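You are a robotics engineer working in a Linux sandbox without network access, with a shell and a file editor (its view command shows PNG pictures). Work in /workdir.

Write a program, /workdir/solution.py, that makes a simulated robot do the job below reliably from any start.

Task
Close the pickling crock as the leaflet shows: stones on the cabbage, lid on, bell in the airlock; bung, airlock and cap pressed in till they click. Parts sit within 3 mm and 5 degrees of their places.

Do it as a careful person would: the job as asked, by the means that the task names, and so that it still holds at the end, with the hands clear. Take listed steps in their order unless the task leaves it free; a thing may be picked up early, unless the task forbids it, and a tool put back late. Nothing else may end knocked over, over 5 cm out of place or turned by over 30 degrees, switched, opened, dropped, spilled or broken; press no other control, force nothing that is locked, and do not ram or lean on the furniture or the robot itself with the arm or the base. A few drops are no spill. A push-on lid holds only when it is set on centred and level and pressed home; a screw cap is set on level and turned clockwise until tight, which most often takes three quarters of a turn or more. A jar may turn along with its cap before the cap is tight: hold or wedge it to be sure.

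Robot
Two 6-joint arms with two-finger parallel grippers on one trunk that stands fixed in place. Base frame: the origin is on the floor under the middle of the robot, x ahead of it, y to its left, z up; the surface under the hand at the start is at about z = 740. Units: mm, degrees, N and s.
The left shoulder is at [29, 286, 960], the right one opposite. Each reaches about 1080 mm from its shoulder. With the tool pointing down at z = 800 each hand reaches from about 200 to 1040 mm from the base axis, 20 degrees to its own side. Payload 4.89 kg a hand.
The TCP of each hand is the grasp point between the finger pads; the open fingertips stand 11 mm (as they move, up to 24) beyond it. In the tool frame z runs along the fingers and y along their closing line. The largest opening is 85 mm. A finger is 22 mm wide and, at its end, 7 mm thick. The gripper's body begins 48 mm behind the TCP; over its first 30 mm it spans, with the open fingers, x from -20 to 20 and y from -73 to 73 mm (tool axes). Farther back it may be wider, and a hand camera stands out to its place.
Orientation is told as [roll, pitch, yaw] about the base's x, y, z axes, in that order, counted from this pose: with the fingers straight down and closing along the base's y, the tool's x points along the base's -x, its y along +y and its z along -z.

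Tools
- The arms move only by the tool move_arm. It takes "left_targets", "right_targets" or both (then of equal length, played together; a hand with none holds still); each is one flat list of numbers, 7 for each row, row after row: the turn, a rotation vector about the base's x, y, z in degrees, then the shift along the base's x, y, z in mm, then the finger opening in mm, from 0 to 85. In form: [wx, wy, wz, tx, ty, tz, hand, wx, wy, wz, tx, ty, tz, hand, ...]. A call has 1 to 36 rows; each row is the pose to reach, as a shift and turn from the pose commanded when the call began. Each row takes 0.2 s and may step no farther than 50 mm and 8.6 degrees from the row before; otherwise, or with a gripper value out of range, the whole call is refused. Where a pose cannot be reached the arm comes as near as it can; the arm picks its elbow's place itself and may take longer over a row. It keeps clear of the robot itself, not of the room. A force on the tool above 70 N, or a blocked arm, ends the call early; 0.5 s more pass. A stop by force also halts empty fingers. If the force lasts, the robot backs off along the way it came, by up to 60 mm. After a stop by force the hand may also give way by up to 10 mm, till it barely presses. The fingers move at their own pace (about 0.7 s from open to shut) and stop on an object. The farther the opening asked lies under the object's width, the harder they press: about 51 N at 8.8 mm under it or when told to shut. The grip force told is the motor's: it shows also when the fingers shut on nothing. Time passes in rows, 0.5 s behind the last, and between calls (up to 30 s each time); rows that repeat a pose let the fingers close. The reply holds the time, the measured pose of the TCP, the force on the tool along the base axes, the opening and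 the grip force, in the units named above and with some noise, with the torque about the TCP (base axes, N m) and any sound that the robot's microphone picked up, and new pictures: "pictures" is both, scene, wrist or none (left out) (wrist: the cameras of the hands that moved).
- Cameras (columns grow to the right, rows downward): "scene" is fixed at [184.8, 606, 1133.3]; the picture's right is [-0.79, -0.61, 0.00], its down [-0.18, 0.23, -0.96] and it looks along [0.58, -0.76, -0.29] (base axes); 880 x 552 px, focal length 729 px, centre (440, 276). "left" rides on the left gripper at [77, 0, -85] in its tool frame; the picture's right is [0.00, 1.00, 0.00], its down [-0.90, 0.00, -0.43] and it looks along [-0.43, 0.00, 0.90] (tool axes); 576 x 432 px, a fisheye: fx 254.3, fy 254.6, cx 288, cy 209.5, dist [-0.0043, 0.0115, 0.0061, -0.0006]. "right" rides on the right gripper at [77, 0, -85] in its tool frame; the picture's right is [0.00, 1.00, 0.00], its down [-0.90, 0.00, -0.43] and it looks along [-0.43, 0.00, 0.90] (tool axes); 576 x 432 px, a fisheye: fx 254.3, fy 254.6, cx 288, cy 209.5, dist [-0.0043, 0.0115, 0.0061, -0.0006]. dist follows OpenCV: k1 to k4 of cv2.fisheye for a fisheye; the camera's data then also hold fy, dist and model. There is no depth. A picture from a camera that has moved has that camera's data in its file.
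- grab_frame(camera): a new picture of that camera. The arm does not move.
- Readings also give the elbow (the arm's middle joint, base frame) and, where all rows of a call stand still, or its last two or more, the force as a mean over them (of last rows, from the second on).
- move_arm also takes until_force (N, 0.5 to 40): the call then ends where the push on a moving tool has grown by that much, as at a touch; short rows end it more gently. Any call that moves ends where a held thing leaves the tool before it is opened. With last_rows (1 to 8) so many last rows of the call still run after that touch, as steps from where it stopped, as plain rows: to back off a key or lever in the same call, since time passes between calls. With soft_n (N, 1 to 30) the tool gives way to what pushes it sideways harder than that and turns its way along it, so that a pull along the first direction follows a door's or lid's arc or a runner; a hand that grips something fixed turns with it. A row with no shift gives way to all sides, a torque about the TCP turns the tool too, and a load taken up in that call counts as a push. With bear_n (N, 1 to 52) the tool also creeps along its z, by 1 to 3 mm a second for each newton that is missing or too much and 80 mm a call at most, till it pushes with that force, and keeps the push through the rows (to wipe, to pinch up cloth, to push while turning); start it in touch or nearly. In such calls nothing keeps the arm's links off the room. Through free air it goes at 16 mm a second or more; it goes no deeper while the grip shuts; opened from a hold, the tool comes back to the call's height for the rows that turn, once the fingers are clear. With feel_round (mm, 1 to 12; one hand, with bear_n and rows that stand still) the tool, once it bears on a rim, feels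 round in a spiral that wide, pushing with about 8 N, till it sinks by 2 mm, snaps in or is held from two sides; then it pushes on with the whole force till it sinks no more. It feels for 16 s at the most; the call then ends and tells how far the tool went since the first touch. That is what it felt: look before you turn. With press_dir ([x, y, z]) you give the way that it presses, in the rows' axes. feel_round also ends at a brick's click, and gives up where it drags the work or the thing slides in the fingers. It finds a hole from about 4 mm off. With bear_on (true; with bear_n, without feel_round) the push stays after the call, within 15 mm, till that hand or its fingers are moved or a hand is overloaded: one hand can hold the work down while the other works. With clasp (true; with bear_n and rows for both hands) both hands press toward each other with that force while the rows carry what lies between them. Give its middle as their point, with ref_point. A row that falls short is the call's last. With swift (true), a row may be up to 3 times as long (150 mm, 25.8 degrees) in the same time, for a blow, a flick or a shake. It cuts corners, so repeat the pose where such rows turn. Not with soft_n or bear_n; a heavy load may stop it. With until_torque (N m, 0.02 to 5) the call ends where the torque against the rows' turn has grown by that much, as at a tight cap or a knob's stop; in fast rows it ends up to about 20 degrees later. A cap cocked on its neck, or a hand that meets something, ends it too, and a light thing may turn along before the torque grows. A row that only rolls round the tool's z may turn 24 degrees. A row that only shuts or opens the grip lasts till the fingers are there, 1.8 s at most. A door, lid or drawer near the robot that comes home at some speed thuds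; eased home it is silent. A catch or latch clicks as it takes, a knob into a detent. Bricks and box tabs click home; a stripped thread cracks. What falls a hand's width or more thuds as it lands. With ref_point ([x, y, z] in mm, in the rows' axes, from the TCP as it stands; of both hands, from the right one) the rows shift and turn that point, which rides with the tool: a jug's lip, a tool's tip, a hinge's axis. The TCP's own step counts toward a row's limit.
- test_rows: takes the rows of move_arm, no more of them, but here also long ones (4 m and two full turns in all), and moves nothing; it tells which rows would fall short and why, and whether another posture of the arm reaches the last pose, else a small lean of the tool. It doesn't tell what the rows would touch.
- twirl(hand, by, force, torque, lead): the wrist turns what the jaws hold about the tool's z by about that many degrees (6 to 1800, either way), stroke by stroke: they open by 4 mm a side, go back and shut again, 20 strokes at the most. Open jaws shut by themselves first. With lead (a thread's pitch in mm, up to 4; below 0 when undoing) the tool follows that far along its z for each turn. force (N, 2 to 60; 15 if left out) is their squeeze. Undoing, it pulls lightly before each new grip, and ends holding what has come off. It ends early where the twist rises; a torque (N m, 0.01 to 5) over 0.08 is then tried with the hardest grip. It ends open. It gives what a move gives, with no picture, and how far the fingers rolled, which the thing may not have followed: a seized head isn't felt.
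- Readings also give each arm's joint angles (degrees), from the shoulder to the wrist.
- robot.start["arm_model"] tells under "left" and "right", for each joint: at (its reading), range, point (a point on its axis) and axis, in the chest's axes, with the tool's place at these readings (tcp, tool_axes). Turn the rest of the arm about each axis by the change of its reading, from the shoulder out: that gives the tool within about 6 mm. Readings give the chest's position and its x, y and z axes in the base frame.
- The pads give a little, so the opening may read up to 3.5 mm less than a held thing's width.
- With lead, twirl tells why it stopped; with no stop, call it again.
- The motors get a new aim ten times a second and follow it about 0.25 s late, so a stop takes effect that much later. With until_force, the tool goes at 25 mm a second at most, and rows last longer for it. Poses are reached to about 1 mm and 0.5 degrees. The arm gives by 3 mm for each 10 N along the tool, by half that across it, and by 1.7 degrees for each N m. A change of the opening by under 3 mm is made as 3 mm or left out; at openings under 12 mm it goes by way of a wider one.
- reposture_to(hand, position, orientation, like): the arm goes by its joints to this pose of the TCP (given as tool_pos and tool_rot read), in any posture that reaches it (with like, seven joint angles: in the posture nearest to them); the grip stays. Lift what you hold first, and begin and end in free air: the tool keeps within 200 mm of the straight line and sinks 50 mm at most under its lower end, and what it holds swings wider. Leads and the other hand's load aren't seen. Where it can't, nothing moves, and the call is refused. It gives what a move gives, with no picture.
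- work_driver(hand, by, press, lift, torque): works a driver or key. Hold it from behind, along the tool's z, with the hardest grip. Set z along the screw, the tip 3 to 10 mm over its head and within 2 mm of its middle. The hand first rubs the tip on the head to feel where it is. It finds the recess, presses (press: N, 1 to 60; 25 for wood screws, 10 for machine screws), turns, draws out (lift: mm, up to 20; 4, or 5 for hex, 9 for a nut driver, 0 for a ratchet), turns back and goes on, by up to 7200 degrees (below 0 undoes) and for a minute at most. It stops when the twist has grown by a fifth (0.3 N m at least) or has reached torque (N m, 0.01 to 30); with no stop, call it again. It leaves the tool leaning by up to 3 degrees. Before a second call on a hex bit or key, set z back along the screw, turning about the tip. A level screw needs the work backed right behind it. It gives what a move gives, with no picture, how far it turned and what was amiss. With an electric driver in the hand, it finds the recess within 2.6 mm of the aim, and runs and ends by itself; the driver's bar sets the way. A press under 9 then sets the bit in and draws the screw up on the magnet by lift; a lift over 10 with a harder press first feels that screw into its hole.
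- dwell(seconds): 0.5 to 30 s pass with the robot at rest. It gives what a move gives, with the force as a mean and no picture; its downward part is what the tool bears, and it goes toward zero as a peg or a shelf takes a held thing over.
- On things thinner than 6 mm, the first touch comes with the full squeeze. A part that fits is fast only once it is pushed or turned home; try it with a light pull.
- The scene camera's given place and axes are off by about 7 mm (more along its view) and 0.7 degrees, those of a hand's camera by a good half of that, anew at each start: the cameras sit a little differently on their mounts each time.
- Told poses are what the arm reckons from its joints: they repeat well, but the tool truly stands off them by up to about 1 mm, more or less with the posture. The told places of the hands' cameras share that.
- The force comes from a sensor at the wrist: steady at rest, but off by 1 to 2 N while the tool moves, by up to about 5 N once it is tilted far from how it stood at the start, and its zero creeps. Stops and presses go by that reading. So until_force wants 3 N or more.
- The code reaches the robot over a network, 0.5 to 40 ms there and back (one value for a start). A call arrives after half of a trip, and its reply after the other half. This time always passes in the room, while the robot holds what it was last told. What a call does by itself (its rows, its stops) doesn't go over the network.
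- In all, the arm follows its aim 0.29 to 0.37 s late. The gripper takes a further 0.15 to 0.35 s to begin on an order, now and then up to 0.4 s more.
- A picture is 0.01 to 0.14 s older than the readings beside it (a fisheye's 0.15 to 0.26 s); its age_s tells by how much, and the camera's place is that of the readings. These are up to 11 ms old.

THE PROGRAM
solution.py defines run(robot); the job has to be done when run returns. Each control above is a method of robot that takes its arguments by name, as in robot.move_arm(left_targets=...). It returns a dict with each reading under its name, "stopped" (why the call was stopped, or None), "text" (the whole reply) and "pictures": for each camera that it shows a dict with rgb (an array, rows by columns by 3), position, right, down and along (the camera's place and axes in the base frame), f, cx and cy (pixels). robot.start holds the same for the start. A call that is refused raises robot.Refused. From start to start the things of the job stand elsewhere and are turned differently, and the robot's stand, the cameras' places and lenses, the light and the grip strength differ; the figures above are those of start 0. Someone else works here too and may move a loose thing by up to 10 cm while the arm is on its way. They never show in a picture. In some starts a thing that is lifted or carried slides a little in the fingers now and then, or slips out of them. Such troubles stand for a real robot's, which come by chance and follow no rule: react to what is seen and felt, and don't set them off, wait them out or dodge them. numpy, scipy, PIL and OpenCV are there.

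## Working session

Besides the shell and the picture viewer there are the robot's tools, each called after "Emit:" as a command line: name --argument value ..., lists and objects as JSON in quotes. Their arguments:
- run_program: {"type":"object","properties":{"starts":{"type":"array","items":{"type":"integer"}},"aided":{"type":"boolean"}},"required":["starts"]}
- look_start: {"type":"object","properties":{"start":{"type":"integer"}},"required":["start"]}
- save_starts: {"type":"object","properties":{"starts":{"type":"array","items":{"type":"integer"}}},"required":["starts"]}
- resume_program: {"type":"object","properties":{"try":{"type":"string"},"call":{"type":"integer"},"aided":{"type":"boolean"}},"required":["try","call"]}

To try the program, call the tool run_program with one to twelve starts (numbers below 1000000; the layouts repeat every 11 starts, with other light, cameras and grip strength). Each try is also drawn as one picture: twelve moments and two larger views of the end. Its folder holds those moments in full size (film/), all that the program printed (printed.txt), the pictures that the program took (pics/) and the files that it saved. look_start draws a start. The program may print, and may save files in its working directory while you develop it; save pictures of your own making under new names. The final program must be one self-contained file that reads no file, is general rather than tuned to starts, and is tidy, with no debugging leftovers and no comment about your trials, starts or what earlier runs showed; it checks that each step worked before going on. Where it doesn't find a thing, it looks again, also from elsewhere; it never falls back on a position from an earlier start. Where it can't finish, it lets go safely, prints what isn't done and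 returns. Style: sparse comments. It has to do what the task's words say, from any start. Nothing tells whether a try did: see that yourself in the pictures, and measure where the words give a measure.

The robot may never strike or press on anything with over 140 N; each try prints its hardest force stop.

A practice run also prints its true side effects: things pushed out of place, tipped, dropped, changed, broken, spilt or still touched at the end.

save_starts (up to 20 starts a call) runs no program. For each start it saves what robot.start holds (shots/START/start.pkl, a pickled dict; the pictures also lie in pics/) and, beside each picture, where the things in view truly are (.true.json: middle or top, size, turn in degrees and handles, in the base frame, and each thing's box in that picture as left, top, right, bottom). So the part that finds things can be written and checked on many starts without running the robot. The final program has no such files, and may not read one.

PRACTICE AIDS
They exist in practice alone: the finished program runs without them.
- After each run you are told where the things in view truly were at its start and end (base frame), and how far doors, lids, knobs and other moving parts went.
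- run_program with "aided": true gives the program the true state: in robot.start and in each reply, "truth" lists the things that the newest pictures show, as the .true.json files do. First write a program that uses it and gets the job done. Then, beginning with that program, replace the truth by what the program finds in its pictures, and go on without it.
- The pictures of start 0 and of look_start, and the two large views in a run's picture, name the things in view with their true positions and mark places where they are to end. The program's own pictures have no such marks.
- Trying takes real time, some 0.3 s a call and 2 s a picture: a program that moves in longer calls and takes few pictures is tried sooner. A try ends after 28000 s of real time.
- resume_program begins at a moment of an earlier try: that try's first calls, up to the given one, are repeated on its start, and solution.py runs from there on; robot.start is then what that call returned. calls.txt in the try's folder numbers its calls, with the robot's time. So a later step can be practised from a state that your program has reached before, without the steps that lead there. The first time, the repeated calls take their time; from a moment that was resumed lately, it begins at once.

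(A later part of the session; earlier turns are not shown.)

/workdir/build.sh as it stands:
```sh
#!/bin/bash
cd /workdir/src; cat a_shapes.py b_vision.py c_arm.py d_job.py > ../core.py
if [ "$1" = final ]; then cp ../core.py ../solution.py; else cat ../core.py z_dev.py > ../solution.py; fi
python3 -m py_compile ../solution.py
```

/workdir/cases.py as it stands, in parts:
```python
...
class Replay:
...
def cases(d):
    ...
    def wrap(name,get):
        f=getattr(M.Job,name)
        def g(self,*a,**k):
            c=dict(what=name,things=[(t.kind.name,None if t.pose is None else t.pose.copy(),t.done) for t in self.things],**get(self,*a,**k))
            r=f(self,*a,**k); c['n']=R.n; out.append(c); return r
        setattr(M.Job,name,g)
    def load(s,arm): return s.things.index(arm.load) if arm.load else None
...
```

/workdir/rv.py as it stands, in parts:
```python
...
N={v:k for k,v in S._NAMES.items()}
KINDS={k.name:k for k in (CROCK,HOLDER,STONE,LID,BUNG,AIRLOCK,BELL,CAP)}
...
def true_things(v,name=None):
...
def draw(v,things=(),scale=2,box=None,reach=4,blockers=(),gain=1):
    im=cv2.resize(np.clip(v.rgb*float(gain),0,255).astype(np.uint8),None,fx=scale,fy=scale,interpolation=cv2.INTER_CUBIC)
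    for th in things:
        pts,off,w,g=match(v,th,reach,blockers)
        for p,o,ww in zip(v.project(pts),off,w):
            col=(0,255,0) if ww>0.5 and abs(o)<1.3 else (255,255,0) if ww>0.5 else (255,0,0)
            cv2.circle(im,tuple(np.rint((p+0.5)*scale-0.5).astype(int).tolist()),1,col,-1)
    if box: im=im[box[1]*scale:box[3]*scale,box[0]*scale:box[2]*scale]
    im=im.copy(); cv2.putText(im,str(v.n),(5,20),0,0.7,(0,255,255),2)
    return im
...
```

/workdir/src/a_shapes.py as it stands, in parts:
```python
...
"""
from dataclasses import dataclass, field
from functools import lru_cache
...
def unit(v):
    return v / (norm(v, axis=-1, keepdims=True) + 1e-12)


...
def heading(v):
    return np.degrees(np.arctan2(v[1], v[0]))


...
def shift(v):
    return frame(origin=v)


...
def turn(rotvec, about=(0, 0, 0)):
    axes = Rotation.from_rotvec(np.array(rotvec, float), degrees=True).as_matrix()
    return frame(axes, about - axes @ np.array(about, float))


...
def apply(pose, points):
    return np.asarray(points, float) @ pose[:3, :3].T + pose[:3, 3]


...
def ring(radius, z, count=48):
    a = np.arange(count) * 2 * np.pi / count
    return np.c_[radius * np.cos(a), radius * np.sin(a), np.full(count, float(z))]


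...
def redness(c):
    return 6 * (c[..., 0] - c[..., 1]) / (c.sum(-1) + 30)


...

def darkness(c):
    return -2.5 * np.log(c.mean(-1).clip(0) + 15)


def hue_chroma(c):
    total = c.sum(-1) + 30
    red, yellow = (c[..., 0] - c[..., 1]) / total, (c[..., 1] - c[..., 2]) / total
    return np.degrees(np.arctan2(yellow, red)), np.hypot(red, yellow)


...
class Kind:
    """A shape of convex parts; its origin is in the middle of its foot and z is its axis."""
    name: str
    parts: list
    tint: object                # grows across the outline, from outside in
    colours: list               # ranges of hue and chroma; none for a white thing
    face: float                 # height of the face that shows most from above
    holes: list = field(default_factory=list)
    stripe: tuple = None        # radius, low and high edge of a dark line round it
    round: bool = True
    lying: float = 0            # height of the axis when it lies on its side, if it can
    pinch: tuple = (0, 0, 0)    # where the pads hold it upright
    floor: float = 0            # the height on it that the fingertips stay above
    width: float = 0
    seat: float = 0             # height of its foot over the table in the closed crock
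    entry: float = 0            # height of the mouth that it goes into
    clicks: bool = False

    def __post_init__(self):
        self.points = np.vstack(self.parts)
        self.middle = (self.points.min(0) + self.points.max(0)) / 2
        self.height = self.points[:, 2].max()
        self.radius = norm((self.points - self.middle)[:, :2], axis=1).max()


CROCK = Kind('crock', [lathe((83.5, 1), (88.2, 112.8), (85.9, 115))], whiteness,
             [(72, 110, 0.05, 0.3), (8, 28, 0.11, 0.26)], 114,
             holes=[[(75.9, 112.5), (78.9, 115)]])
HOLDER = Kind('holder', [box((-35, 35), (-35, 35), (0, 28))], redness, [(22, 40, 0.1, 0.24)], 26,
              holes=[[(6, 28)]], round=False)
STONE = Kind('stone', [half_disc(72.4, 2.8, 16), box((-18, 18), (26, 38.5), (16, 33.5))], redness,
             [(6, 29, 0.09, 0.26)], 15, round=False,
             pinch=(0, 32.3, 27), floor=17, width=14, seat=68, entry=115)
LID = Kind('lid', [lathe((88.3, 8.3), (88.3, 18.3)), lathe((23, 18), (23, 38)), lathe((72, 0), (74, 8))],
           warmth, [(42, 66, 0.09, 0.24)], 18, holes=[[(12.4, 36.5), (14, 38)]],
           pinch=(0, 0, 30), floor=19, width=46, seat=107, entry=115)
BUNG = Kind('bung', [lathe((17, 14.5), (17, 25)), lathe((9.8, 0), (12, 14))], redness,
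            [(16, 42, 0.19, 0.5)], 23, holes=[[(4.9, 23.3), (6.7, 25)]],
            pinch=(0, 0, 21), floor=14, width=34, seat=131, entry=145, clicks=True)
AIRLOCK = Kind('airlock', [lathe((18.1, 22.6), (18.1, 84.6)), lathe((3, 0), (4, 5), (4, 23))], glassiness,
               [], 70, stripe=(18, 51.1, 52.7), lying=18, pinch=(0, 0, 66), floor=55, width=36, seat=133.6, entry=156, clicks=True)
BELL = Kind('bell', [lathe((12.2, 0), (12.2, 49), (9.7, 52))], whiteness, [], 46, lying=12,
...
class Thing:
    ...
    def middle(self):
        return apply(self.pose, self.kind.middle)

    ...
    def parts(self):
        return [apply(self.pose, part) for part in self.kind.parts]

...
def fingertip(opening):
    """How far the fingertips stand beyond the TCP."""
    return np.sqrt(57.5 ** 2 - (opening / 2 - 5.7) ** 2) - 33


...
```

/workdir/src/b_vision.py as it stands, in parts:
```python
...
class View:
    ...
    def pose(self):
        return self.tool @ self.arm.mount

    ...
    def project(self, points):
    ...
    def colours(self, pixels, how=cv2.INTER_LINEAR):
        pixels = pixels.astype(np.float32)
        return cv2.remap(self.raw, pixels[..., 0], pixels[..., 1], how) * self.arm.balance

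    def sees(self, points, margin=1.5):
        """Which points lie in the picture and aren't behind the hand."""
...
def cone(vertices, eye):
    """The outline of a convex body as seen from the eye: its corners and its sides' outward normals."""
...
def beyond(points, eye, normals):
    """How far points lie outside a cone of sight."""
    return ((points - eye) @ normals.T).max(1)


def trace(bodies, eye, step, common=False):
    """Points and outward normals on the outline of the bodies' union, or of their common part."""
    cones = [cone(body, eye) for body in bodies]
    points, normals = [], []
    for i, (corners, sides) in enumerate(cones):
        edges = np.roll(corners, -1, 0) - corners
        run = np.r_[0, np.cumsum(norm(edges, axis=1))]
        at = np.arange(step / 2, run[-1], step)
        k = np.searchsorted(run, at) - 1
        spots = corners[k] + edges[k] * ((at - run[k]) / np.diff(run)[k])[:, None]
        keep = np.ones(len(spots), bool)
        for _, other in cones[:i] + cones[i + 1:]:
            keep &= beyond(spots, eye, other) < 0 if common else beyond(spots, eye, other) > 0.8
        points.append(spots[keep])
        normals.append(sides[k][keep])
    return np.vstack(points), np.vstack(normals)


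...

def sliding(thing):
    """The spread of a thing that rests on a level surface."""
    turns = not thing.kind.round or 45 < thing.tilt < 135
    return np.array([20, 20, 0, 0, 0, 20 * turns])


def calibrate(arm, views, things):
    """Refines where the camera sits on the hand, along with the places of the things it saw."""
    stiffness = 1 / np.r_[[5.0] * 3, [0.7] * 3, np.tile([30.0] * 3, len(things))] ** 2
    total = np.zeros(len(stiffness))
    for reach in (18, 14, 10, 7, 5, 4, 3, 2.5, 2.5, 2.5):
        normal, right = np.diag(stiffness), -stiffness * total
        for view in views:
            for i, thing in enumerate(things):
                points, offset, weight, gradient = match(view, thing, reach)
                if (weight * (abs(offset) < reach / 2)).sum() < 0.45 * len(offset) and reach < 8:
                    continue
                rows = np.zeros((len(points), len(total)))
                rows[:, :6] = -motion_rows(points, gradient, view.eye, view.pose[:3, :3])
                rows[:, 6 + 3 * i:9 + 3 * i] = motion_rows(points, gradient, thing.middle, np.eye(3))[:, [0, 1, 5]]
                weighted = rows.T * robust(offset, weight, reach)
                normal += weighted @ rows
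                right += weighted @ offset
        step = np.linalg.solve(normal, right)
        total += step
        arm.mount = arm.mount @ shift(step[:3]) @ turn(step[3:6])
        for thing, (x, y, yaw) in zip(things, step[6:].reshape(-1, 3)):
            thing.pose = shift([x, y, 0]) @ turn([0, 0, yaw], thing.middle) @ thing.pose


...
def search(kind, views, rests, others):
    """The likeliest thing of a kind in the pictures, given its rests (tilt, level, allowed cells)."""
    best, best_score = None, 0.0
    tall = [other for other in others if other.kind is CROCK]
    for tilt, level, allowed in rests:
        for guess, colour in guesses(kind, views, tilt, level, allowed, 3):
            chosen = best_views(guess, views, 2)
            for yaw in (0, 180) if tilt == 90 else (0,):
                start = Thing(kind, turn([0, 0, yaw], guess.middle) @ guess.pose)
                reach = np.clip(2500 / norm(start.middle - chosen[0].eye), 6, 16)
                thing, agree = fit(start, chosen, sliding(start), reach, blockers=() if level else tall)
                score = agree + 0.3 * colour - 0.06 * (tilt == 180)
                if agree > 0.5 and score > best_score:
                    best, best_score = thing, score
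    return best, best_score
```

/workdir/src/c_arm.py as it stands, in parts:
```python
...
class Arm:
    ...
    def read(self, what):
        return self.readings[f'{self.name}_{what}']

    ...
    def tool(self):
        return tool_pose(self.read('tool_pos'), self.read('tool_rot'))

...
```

View /workdir/v/b.png

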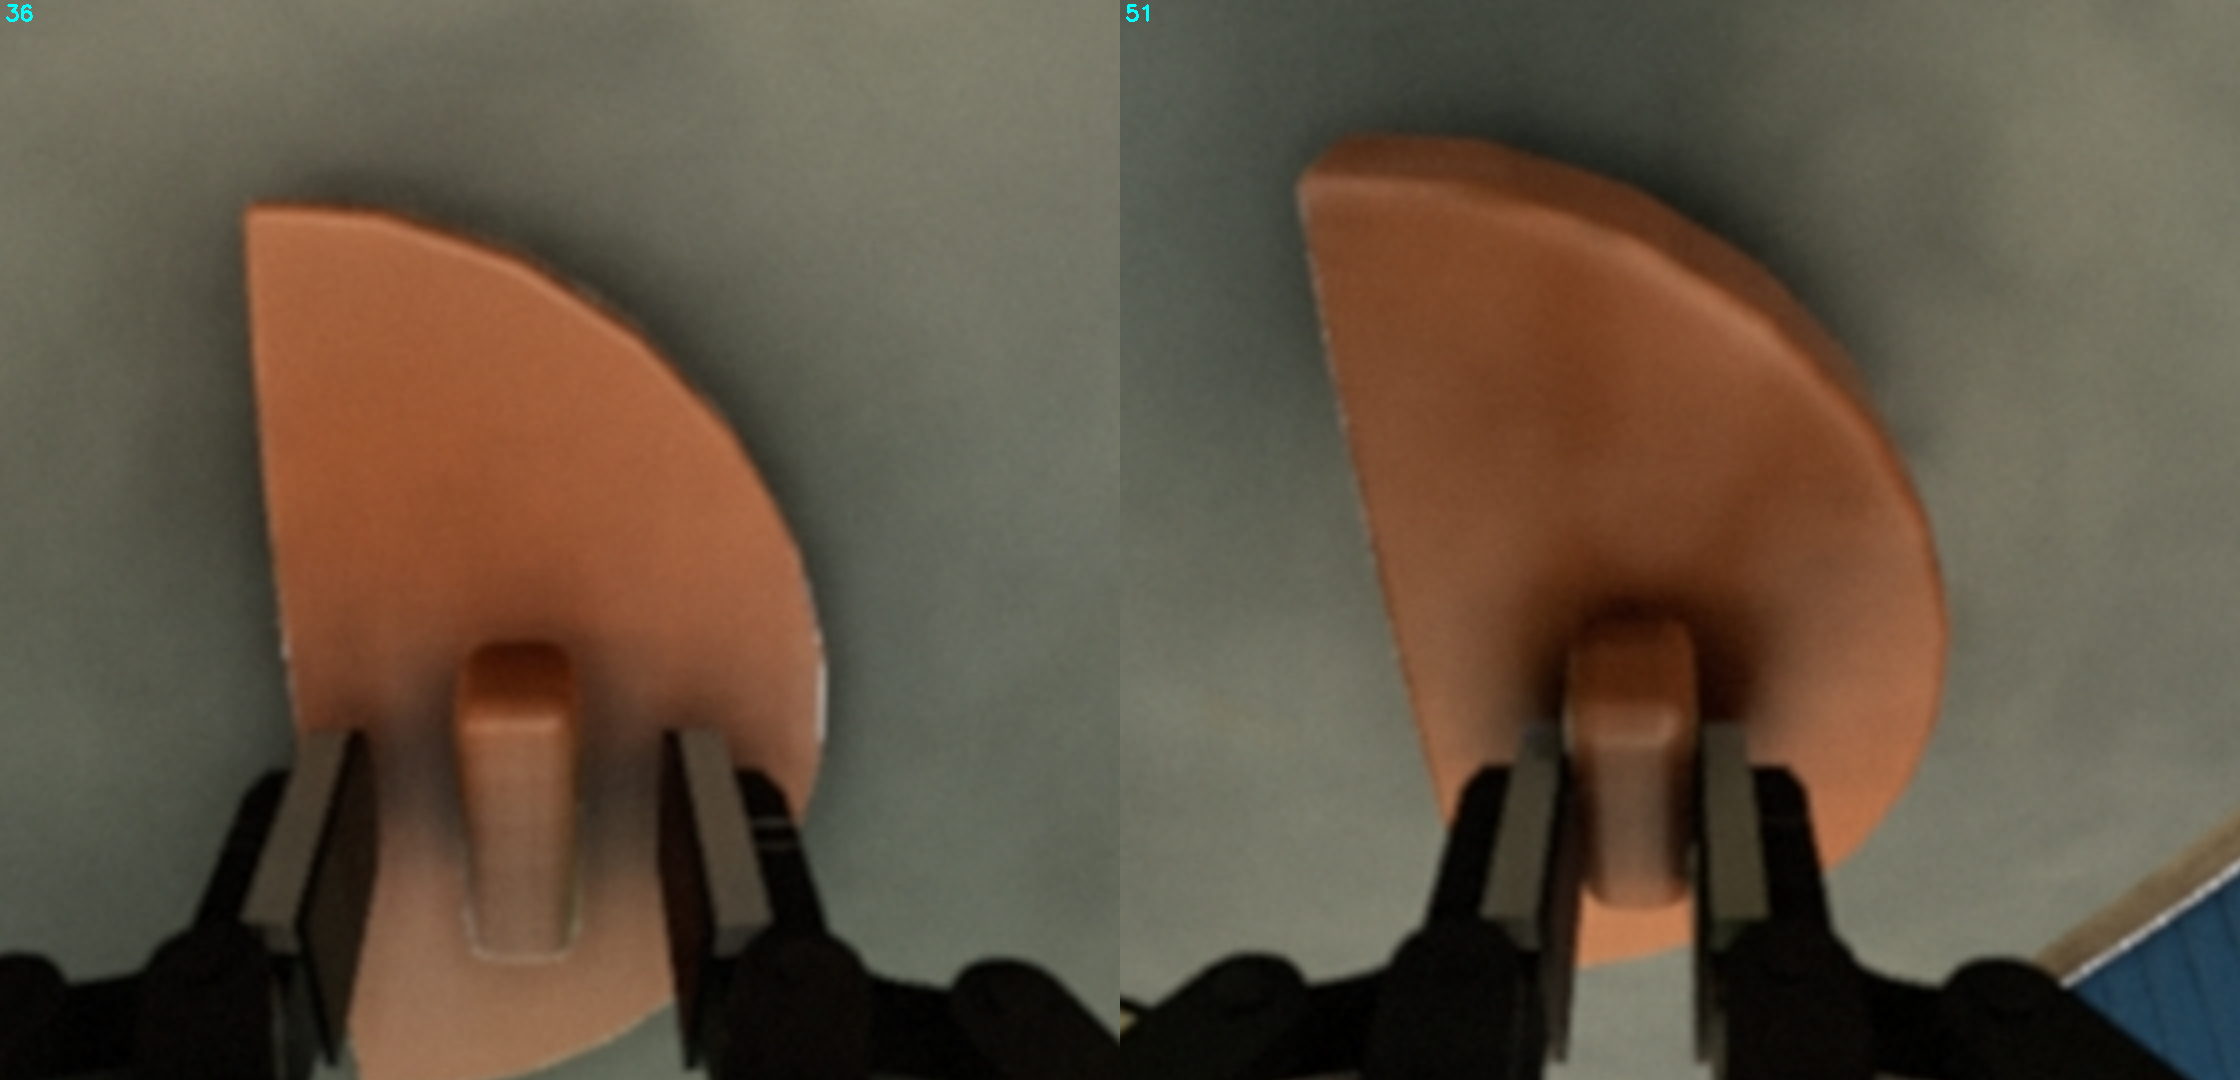

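```bash
cd /workdir && python3 - <<'E'
p='src/a_shapes.py'; s=open(p).read()
s=s.replace("""def darkness(c):""","""def stoniness(c):
    return np.stack([redness(c), -darkness(c)])


def darkness(c):""")
s=s.replace("    holes: list = field(default_factory=list)\n","    hole: tuple = None          # radius and height of its mouth, and how vague that edge is\n")
s=s.replace("    round: bool = True\n","    plain: bool = True          # of one colour all over\n    round: bool = True\n")
s=s.replace("from dataclasses import dataclass, field","from dataclasses import dataclass")
s=s.replace("holes=[[(75.9, 112.5), (78.9, 115)]]","hole=(77.2, 113.7, 1.7), plain=False")
s=s.replace("holes=[[(6, 28)]]","hole=(6, 28, 0.7)")
s=s.replace("holes=[[(12.4, 36.5), (14, 38)]]","hole=(13, 37.3, 1)")
s=s.replace("holes=[[(4.9, 23.3), (6.7, 25)]]","hole=(5.4, 24, 1)")
s=s.replace("(16, 33.5))], redness,","(16, 33.5))], stoniness,")
s=s.replace("stripe=(18, 51.1, 52.7),","stripe=(18, 51.1, 52.7), plain=False,")
open(p,'w').write(s)

p='src/b_vision.py'; s=open(p).read()
a=s.index("def trace("); b=s.index("def sliding(")
s=s[:a]+'''def trace(bodies, eye, step):
    """Points and outward normals on the outline of a group of convex bodies."""
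    cones = [cone(body, eye) for body in bodies]
    points, normals = [], []
    for i, (corners, sides) in enumerate(cones):
        edges = np.roll(corners, -1, 0) - corners
        run = np.r_[0, np.cumsum(norm(np.cross(edges, unit(corners - eye)), axis=1))]
        at = np.arange(step / 2, run[-1], step)
        k = np.searchsorted(run, at) - 1
        spots = corners[k] + edges[k] * ((at - run[k]) / np.diff(run)[k])[:, None]
        keep = np.ones(len(spots), bool)
        for _, other in cones[:i] + cones[i + 1:]:
            keep &= beyond(spots, eye, other) > 0.8
        points.append(spots[keep])
        normals.append(sides[k][keep])
    return np.vstack(points), np.vstack(normals)


def outlines(thing, eye):
    """A thing's edges as seen from the eye: points, outward normals, tint and vagueness in mm."""
    kind, axis = thing.kind, thing.pose[:3, 2]
    yield *trace(thing.parts, eye, np.clip(kind.radius / 12, 1.6, 4.5)), kind.tint, 0.5
    if kind.hole and axis @ unit(eye - apply(thing.pose, [0, 0, kind.hole[1]])) > 0.3:
        radius, z, vague = kind.hole
        yield *trace([apply(thing.pose, ring(radius, z))], eye, np.clip(radius / 5, 1.8, 7)), darkness, vague
    if kind.stripe:
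        radius, low, high = kind.stripe
        sides = ring(1, 0) @ thing.pose[:3, :3].T
        for z, sign in ((low, -1), (high, 1)):
            points = apply(thing.pose, ring(radius, z))
            rays = unit(eye - points)
            normals = unit(np.cross(np.cross(axis, sides), rays))
            near = (rays * sides).sum(1) > 0.3
            yield points[near], (sign * np.sign(normals @ axis)[:, None] * normals)[near], darkness, 0.5


def in_sight(view, thing, points, blockers):
    """Which points of a thing the view shows."""
    eye, keep = view.eye, view.sees(points)
    for other in blockers:
        if other.kind is CROCK and norm((other.middle - thing.middle)[:2]) < CROCK.radius:
            mouth = cone(apply(other.pose, ring(*CROCK.hole[:2])), eye)[1]
            keep &= (points[:, 2] > other.top) | (beyond(points, eye, mouth) < -3)
        elif norm(other.middle - eye) < norm(thing.middle - eye):
            for part in other.parts:
                keep &= beyond(points, eye, cone(part, eye)[1]) > 4
    return keep


def nearest_edges(view, points, normals, tint, vague, reach):
    """For each outline point: the offset of the picture's edge, its weight, and its gradient.

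    Offsets are counted in tolerances, which cover a pixel and the edge's own vagueness.
    """
    pixels = view.project(points)
    slopes = np.stack([view.project(points + 0.1 * axis) - pixels for axis in np.eye(3)], -1) / 0.1
    tangent = np.einsum('nij,nj->ni', slopes, np.cross(normals, unit(points - view.eye)))
    outward = unit(tangent[:, ::-1] * [1, -1])
    outward *= np.sign(np.einsum('ni,nij,nj->n', outward, slopes, normals))[:, None]
    gradient = np.einsum('ni,nij->nj', outward, slopes)
    tolerance = np.hypot(1.1, vague * norm(gradient, axis=1))
    reach = np.ceil(reach + np.median(tolerance) - 1.3)
    steps = np.arange(-reach - 2, reach + 2.01, 0.5)
    profile = view.colours(pixels[:, None] + steps[:, None] * outward[:, None], cv2.INTER_CUBIC)
    change = norm(profile[:, 4:-2] - profile[:, 2:-4], axis=-1)
    level = tint(profile).reshape(-1, *profile.shape[:2])
    strength = change * np.clip(level[..., :-6] - level[..., 6:], 0, 1).max(0)
    peak = (change[:, 1:-1] >= change[:, :-2]) & (change[:, 1:-1] >= change[:, 2:])
    strength, steps = strength[:, 1:-1] * peak, steps[4:-4]
    row, k = np.arange(len(points)), (np.sqrt(strength) * (1 - 0.6 * (steps / reach) ** 2)).argmax(1)
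    a, b, c = change[row, k], change[row, k + 1], change[row, k + 2]
    offset = steps[k] + 0.25 * np.clip((a - c) / (a - 2 * b + c - 1e-6), -1, 1)
    return offset / tolerance, np.clip(strength[row, k] / 2 - 0.2, 0, 1), gradient / tolerance[:, None]


def match(view, thing, reach, blockers=()):
    """Points on the thing's visible edges, their offsets, weights and gradients."""
    found = [(np.zeros((0, 3)), np.zeros(0), np.zeros(0), np.zeros((0, 3)))]
    for points, normals, tint, vague in outlines(thing, view.eye):
        keep = in_sight(view, thing, points, blockers) if len(points) else np.zeros(0, bool)
        if keep.any():
            found.append((points[keep], *nearest_edges(view, points[keep], normals[keep], tint, vague, reach)))
    return [np.concatenate(column) for column in zip(*found)]


def robust(offset, weight, reach):
    return weight / (1 + (offset / max(reach / 4.5, 0.55)) ** 2) ** 2


def motion_rows(points, gradient, centre, axes):
    """How the edges move with shifts along and turns (degrees) about the axes through a centre."""
    return np.c_[gradient @ axes, np.radians(np.cross(points - centre, gradient) @ axes)]


def colour_share(thing, views, blockers):
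    """The share of the thing's inside that shows its colour."""
    shares = [np.zeros(0)]
    for view in views:
        rim = trace(thing.parts[:1], view.eye, thing.kind.radius / 6)[0]
        points = np.vstack([rim.mean(0) + scale * (rim - rim.mean(0)) for scale in (0.55, 0.8)])
        points = points[in_sight(view, thing, points, blockers)]
        if len(points):
            hue, chroma = hue_chroma(view.colours(view.project(points)[None])[0])
            low, high, faint, _ = thing.kind.colours[0] if thing.kind.colours else (0, 0, 0, 0)
            shares.append((low - 12 < hue) & (hue < high + 12) & (chroma > 0.55 * faint) if faint else chroma < 0.09)
    return np.concatenate(shares).sum() / max(sum(map(len, shares)), 1)


def agreement(thing, views, blockers=()):
    """The share of the thing's visible edges that the pictures bear out."""
    found = [match(view, thing, 2.5, blockers) for view in views]
    good = sum((weight * (abs(offset) < 1)).sum() for _, offset, weight, _ in found)
    coloured = min(colour_share(thing, views, blockers) / 0.7, 1) if thing.kind.plain else 1
    return coloured * good / max(sum(len(offset) for _, offset, _, _ in found), 30)


def fit(thing, views, spread, reach=8.0, axes=np.eye(3), centre=None, blockers=()):
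    """The thing moved onto the pictures' edges, and their agreement.

    spread tells how far it may well be off: three shifts and three turns, along and about the axes.
    """
    fitted = Thing(thing.kind, thing.pose)
    centre = thing.middle if centre is None else centre
    stiffness = np.diag(1 / np.maximum(spread, 1e-3) ** 2)
    total = np.zeros(6)
    for span in np.geomspace(reach, 2.5, 6).tolist() + [2.5]:
        normal, right = stiffness.copy(), -stiffness @ total
        for view in views:
            points, offset, weight, gradient = match(view, fitted, span, blockers)
            rows = motion_rows(points, gradient, centre + axes @ total[:3], axes)
            weighted = rows.T * robust(offset, weight, span) * 40 / max(len(points), 40)
            normal += weighted @ rows
            right += weighted @ offset
        total += np.linalg.solve(normal, right)
        fitted.pose = shift(axes @ total[:3]) @ turn(axes @ total[3:], centre) @ thing.pose
    return fitted, agreement(fitted, views, blockers)


'''+s[b:]
s=s.replace("(weight * (abs(offset) < reach / 2)).sum()","(weight * (abs(offset) < reach / 2.5)).sum()")
s=s.replace("blockers=() if level else tall","blockers=tall")
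open(p,'w').write(s)
p='rv.py'; s=open(p).read(); s=s.replace("abs(o)<1.3","abs(o)<1"); open(p,'w').write(s)
E
./build.sh; cat > ev.py <<'E'
from rv import *
from cases import cases
def each(pats):
    for d in sorted(sum([glob.glob('runs/'+p) for p in pats],[])):
        V,log,st=load(d)
        for c in cases(d):
            n=max(k for k in V if k<=c['n']); v=V[n]
            things=[Thing(KINDS[k],p,dn) for k,p,dn in c['things']]
            yield d[5:],n,v,c,things
def err(th,v):
    T=true_things(v,th.kind.name)
    if not T: return np.full(3,np.nan),np.nan
    t=min(v.truth,key=lambda t:norm(th.middle-t['centre'])+1e3*(N.get(t['name'])!=th.kind.name))
    return (th.middle-t['centre']).round(1), (round(wrap(heading(th.pose[:3,0])-t['yaw']),1) if th.kind is STONE else round(th.tilt-t['tilt'],1))
if __name__=='__main__':
  for d,n,v,c,things in each(sys.argv[2:]):
    if c['what']!=sys.argv[1]: continue
    crock=things[0]
    if c['what']=='check_hold':
        th=things[c['i']]; axes=v.tool[:3,:3]; centre=apply(v.tool,[0,0,fingertip(v.opening)-6])
        a,qa=fit(th,[v],[1,0.5,0.25,0.15,0.25,0.15],5,axes,centre); b,qb=fit(th,[v],[5,0.5,5,0.3,4,0.3],16,axes,centre)
        print(d,n,th.kind.name,'prior',*err(th,v),'steady',*err(a,v),round(qa,2),'slid',*err(b,v),round(b.tilt,1),round(qb,2))
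    if c['what']=='refresh':
        th=Thing(KINDS[c['kind']],c['pose']); bl=[things[c['load']]] if c['load'] is not None else []
        if th.kind is not CROCK: bl.append(crock)
        a,qa=fit(th,[v],sliding(th),10,blockers=bl)
        neg=[fit(Thing(th.kind,shift([x,y,0])@th.pose),[v],sliding(th),14,blockers=bl) for x,y in ((20,0),(-20,0),(0,20),(0,-20),(45,20),(-30,45))]
        print(d,n,th.kind.name,'z%d'%th.middle[2],*err(a,v),round(qa,2),'wrong:',[round(float(q),2) for f,q in neg if norm(f.middle-a.middle)>3])
    if c['what']=='inspect':
        th=things[c['i']]
        T=min(true_things(v,th.kind.name),key=lambda t:norm(t.middle[:2]-crock.middle[:2])+norm(t.middle[:2]-th.middle[:2]))
        a,qa=fit(T,[v],[3,3,0,0,0,3*(not th.kind.round)],6,blockers=[crock])
        print(d,n,th.kind.name,*err(a,v),round(qa,2))
E
python3 ev.py check_hold '011*'; python3 ev.py inspect '011*'; python3 ev.py refresh '011*' | grep -v z756
```

```text
011_start1 39 stone prior [-0.4  0.5 -0.5] 0.1 steady [-0.1  0.6 -0.5] 0.1 0.98 slid [ 0.1  0.6 -1.4] 0.1 0.3 0.93
011_start1 66 stone prior [-0.7  0.1 -0.2] -0.2 steady [ 0.3  0.6 -0.2] -0.2 0.98 slid [ 0.4  0.6 -0.8] -0.2 0.5 0.98
011_start1 85 stone prior [-0.7 -0.1  0. ] -0.1 steady [ 0.3  0.4 -0. ] -0.1 0.98 slid [ 0.6  0.6 -0.4] -0.1 0.3 0.98
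011_start1 104 stone prior [-0.7  0.6 -0.6] 0.6 steady [-0.3  0.8 -0.6] 0.6 0.9 slid [-0.2  0.9 -0.9] 0.6 0.3 0.95
011_start1 116 stone prior [1.  1.1 2. ] 0.4 steady [0.5 0.5 1.9] 0.4 0.77 slid [ 0.5  0.7 -0.5] 0.4 0.1 0.95
011_start1 118 stone prior [0.7 0.5 2.1] 0.3 steady [ 0.1 -0.2  1.9] 0.3 0.85 slid [ 0.1  0.1 -0.4] 0.4 0.5 0.93
011_start2 38 stone prior [0.7 0.3 0.6] -0.2 steady [0.4 0.6 0.5] -0.2 0.98 slid [0.5 0.6 0.3] -0.2 0.3 0.92
011_start2 40 stone prior [-0.3 -0.4  0.1] 0.3 steady [-0.2 -0.3  0.1] 0.3 0.9 slid [-0.1 -0.1  0.5] 0.2 0.9 0.92
011_start2 42 stone prior [-0.1 -0.4 -0.8] 0.2 steady [ 0.2 -0.4 -0.6] 0.2 0.95 slid [ 0.  -0.3  0.2] 0.1 0.5 1.0
011_start2 61 stone prior [-0.4  0.3 -0.7] -0.5 steady [-0.6  0.3 -0.7] -0.5 0.98 slid [-0.7  0.2 -0.4] -0.5 0.3 0.98
011_start2 63 stone prior [ 0.2 -0.4 -0.7] 0.0 steady [ 0.2 -0.5 -0.6] 0.0 1.0 slid [ 0.1 -0.5 -0.3] 0.0 0.4 1.0
011_start2 75 stone prior [ 0.7  0.  -0.5] -0.3 steady [ 0.4 -0.  -0.6] -0.3 0.92 slid [ 0.3 -0.2 -0.4] -0.3 0.7 0.94
011_start2 77 stone prior [ 0.5  0.2 -0.4] -0.3 steady [ 0.3  0.3 -0.4] -0.3 0.91 slid [ 0.1  0.1 -0. ] -0.3 0.8 0.97
011_start3 39 stone prior [ 0.5 -0.6 -0.1] -0.1 steady [-0.2 -0.2 -0.2] -0.1 0.87 slid [ 0.1 -0.4  0.5] -0.1 1.2 0.87
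011_start3 41 stone prior [-0.7 -0.4  0.2] -0.1 steady [-0.8 -0.2  0.2] -0.1 0.92 slid [-0.5 -0.4  0.9] -0.2 1.1 0.91
011_start3 53 stone prior [-0.4 -0.6 -0.5] 0.4 steady [-1.  -0.3 -0.6] 0.4 0.92 slid [-1.2 -0.3  0.2] 0.4 0.3 0.87
011_start3 55 stone prior [ 1.7  2.  -2.9] 0.2 steady [ 2.6  2.5 -2.7] 0.2 0.5 slid [ 2.4  2.4 -0.2] 0.1 1.9 0.87
011_start3 97 stone prior [ 0.8 -0.6 -0.5] 0.4 steady [ 0.1 -0.6 -0.6] 0.4 0.9 slid [-0.1 -0.5 -0.1] 0.4 0.5 0.95
011_start4 39 stone prior [-0.6  0.   0.3] -0.0 steady [-0.7  0.2  0.3] -0.0 0.93 slid [-0.7  0.1 -0.8] 0.0 0.2 1.0
011_start4 51 stone prior [-0.  -0.2  0.1] -0.2 steady [-0.2 -0.3  0.1] -0.3 1.0 slid [-0.2 -0.1 -0.3] -0.3 0.6 0.98
011_start4 64 stone prior [ 0.4  0.4 -0.1] 0.0 steady [-0.3  0.9 -0.1] 0.0 0.94 slid [-0.1  0.8  0.2] 0.0 1.3 0.9
011_start1 44 stone [-0.1 -0.2 -0. ] 0.2 0.77
011_start1 71 stone [-0.2 -0.8 -0. ] 0.5 0.74
011_start1 90 stone [-0.7 -0.1 -0. ] 0.4 0.77
011_start1 109 stone [ 0.7 -0.  -0. ] -0.7 0.82
011_start1 123 stone [-1.5  0.  -0. ] 0.2 0.87
011_start2 68 stone [-0.9 -1.1 -0. ] -0.0 0.87
011_start2 82 stone [-1.4 -0.1 -0. ] -0.4 0.97
011_start3 46 stone [-0.  -0.5  0. ] 0.5 0.91
011_start3 102 stone [-0.3 -1.2 -0. ] -0.3 0.98
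011_start4 44 stone [-0.8 -0.4 -0. ] 0.1 0.96
011_start4 69 stone [-0.3  0.4 -0. ] -0.0 0.98
011_start1 39 crock z797 [-0.3  0.6  0. ] 0.0 0.83 wrong: [0.27, 0.1, 0.08, 0.07, 0.19, 0.12]
011_start1 44 crock z797 [-0.   0.7  0. ] 0.0 0.77 wrong: [0.18, 0.14, 0.14, 0.22, 0.15, 0.16]
011_start1 46 crock z797 [0.  0.7 0. ] 0.0 1.0 wrong: [0.15, 0.14, 0.18, 0.16, 0.14, 0.15]
011_start1 52 stone z824 [-0.5  0.2 -0.2] -0.2 0.91 wrong: [0.19, 0.16, 0.25, 0.25, 0.17, 0.01]
011_start1 54 crock z797 [-0.1  0.8  0. ] 0.0 0.99 wrong: [0.14, 0.16, 0.16, 0.17, 0.16, 0.18]
011_start1 60 stone z824 [-0.7  0.1 -0.2] -0.2 0.85 wrong: [0.17, 0.16, 0.18, 0.24, 0.16, 0.01]
011_start1 63 stone z824 [-0.2  0.7 -0.2] -0.6 0.91 wrong: [0.17, 0.24, 0.26, 0.19, 0.12, 0.01]
011_start1 66 crock z797 [-0.1  0.6  0. ] 0.0 0.86 wrong: [0.23, 0.08, 0.11, 0.06, 0.16, 0.08]
011_start1 71 crock z797 [0.  0.5 0. ] 0.0 0.86 wrong: [0.17, 0.13, 0.12, 0.17, 0.15, 0.15]
011_start1 73 crock z797 [0.2 0.6 0. ] 0.0 0.98 wrong: [0.14, 0.15, 0.16, 0.17, 0.15, 0.14]
011_start1 79 stone z824 [ 0.5  0.  -0.2] -1.7 0.94 wrong: [0.17, 0.28, 0.18, 0.18, 0.15, 0.0]
011_start1 82 stone z824 [-0.2  0.3 -0.2] -0.2 0.92 wrong: [0.12, 0.2, 0.28, 0.21, 0.08, 0.02]
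011_start1 85 crock z797 [-0.1  0.6  0. ] 0.0 0.9 wrong: [0.25, 0.15, 0.09, 0.09, 0.13, 0.11]
011_start1 90 crock z797 [-0.1  0.3  0. ] 0.0 0.8 wrong: [0.18, 0.12, 0.12, 0.2, 0.17, 0.14]
011_start1 92 crock z797 [-0.1  0.4  0. ] 0.0 1.0 wrong: [0.14, 0.16, 0.18, 0.21, 0.14, 0.17]
011_start1 98 stone z824 [-0.3  0.6 -0.2] -1.0 0.94 wrong: [0.24, 0.19, 0.22, 0.21, 0.15, 0.01]
011_start1 100 stone z824 [-0.8  0.7 -0.2] 0.2 0.98 wrong: [0.2, 0.19, 0.26, 0.26, 0.07, 0.01]
011_start1 104 crock z797 [-0.   0.8  0. ] 0.0 0.91 wrong: [0.2, 0.1, 0.08, 0.05, 0.2, 0.1]
011_start1 109 crock z797 [-0.3  0.5  0. ] 0.0 0.77 wrong: [0.16, 0.11, 0.13, 0.21, 0.17, 0.14]
011_start1 116 crock z797 [-0.6  0.8  0. ] 0.0 0.82 wrong: [0.13, 0.25, 0.56, 0.19, 0.14, 0.06]
011_start1 118 crock z797 [0.  0.6 0. ] 0.0 0.82 wrong: [0.15, 0.13, 0.09, 0.14, 0.19, 0.06]
011_start1 123 crock z797 [-0.1  1.1  0. ] 0.0 0.77 wrong: [0.14, 0.14, 0.17, 0.2, 0.07, 0.14]
011_start1 125 crock z797 [0.1 0.7 0. ] 0.0 1.0 wrong: [0.16, 0.2, 0.13, 0.19, 0.1, 0.14]
011_start2 38 crock z797 [-0.7  0.3  0. ] 0.0 0.7 wrong: [0.15, 0.12, 0.15, 0.16, 0.13, 0.16]
011_start2 40 crock z797 [-0.6  0.   0. ] 0.0 0.65 wrong: [0.16, 0.14, 0.12, 0.19, 0.11, 0.15]
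011_start2 50 crock z797 [-0.7 -0.6  0. ] 0.0 0.76 wrong: [0.17, 0.09, 0.13, 0.18, 0.18, 0.13]
011_start2 61 crock z797 [-0.8 -0.4  0. ] 0.0 0.83 wrong: [0.17, 0.19, 0.08, 0.12, 0.26, 0.12]
011_start2 63 crock z797 [-0.5 -0.6  0. ] 0.0 0.85 wrong: [0.17, 0.18, 0.1, 0.14, 0.2, 0.12]
011_start2 68 crock z797 [-0.8 -0.7  0. ] 0.0 0.8 wrong: [0.2, 0.12, 0.12, 0.18, 0.17, 0.18]
011_start2 75 crock z797 [-1.1 -0.9  0. ] 0.0 0.9 wrong: [0.29, 0.15, 0.23, 0.17, 0.13, 0.07]
011_start2 77 crock z797 [-1.2 -0.8  0. ] 0.0 0.72 wrong: [0.27, 0.14, 0.21, 0.17, 0.15, 0.09]
011_start2 82 crock z797 [-0.5 -0.3  0. ] 0.0 0.69 wrong: [0.18, 0.15, 0.21, 0.18, 0.07, 0.13]
011_start2 84 crock z797 [-0.8 -0.9  0. ] 0.0 0.95 wrong: [0.19, 0.16, 0.15, 0.2, 0.13, 0.07]
011_start2 130 stone z824 [24.7 43.9 -0.3] 91.4 0.5 wrong: [0.31, 0.17, 0.07, 0.24, 0.11, 0.13]
011_start2 132 crock z797 [-0.8 -0.9  0. ] 0.0 0.86 wrong: [0.2, 0.16, 0.15, 0.18, 0.16, 0.09]
011_start3 39 crock z797 [-0.4 -0.3  0. ] 0.0 0.75 wrong: [0.21, 0.17, 0.2, 0.17, 0.12, 0.1]
011_start3 41 crock z797 [-0.4  0.4  0. ] 0.0 0.7 wrong: [0.24, 0.14, 0.15, 0.14, 0.19, 0.09]
011_start3 46 crock z797 [-0.2  0.7  0. ] 0.0 0.64 wrong: [0.2, 0.12, 0.14, 0.16, 0.13, 0.09]
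011_start3 53 crock z797 [-0.5  0.5  0. ] 0.0 0.7 wrong: [0.19, 0.16, 0.12, 0.11, 0.13, 0.06]
011_start3 62 crock z797 [-0.   0.5  0. ] 0.0 0.65 wrong: [0.2, 0.13, 0.15, 0.17, 0.11, 0.06]
011_start3 68 crock z797 [-0.6 -0.2  0. ] 0.0 0.63 wrong: [0.19, 0.14, 0.13, 0.12, 0.12, 0.05]
011_start3 74 crock z797 [-0.6  0.1  0. ] 0.0 0.68 wrong: [0.21, 0.14, 0.14, 0.13, 0.12, 0.06]
011_start3 80 crock z797 [-0.6 -0.3  0. ] 0.0 0.6 wrong: [0.2, 0.12, 0.16, 0.12, 0.13, 0.05]
011_start3 86 crock z797 [-0.6 -0.3  0. ] 0.0 0.59 wrong: [0.19, 0.12, 0.15, 0.16, 0.12, 0.06]
011_start3 97 crock z797 [-0.4  0.2  0. ] 0.0 0.76 wrong: [0.17, 0.16, 0.14, 0.06, 0.12, 0.07]
011_start3 102 crock z797 [-0.4 -0.1  0. ] 0.0 0.71 wrong: [0.21, 0.24, 0.18, 0.1, 0.07]
011_start3 104 crock z797 [-0.6 -0.2  0. ] 0.0 0.62 wrong: [0.23, 0.19, 0.12, 0.11, 0.1, 0.09]
011_start3 124 crock z797 [1.4 0.6 0. ] 0.0 0.69 wrong: [0.21, 0.17, 0.16, 0.13, 0.07, 0.08]
011_start4 39 crock z797 [-0.1  0.3  0. ] 0.0 0.81 wrong: [0.15, 0.12, 0.21, 0.14]
011_start4 44 crock z797 [-0.3  0.1  0. ] 0.0 0.83 wrong: [0.17, 0.12, 0.16, 0.19, 0.13]
011_start4 64 crock z797 [-0.4  0.2  0. ] 0.0 0.77 wrong: [0.22, 0.18, 0.09, 0.03]
011_start4 69 crock z797 [-0.3  0.   0. ] 0.0 0.78 wrong: [0.2, 0.11, 0.13, 0.15, 0.12, 0.06]
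011_start4 71 crock z797 [-0.4 -0.1  0. ] 0.0 0.85 wrong: [0.2, 0.17, 0.2, 0.19, 0.1, 0.07]
```

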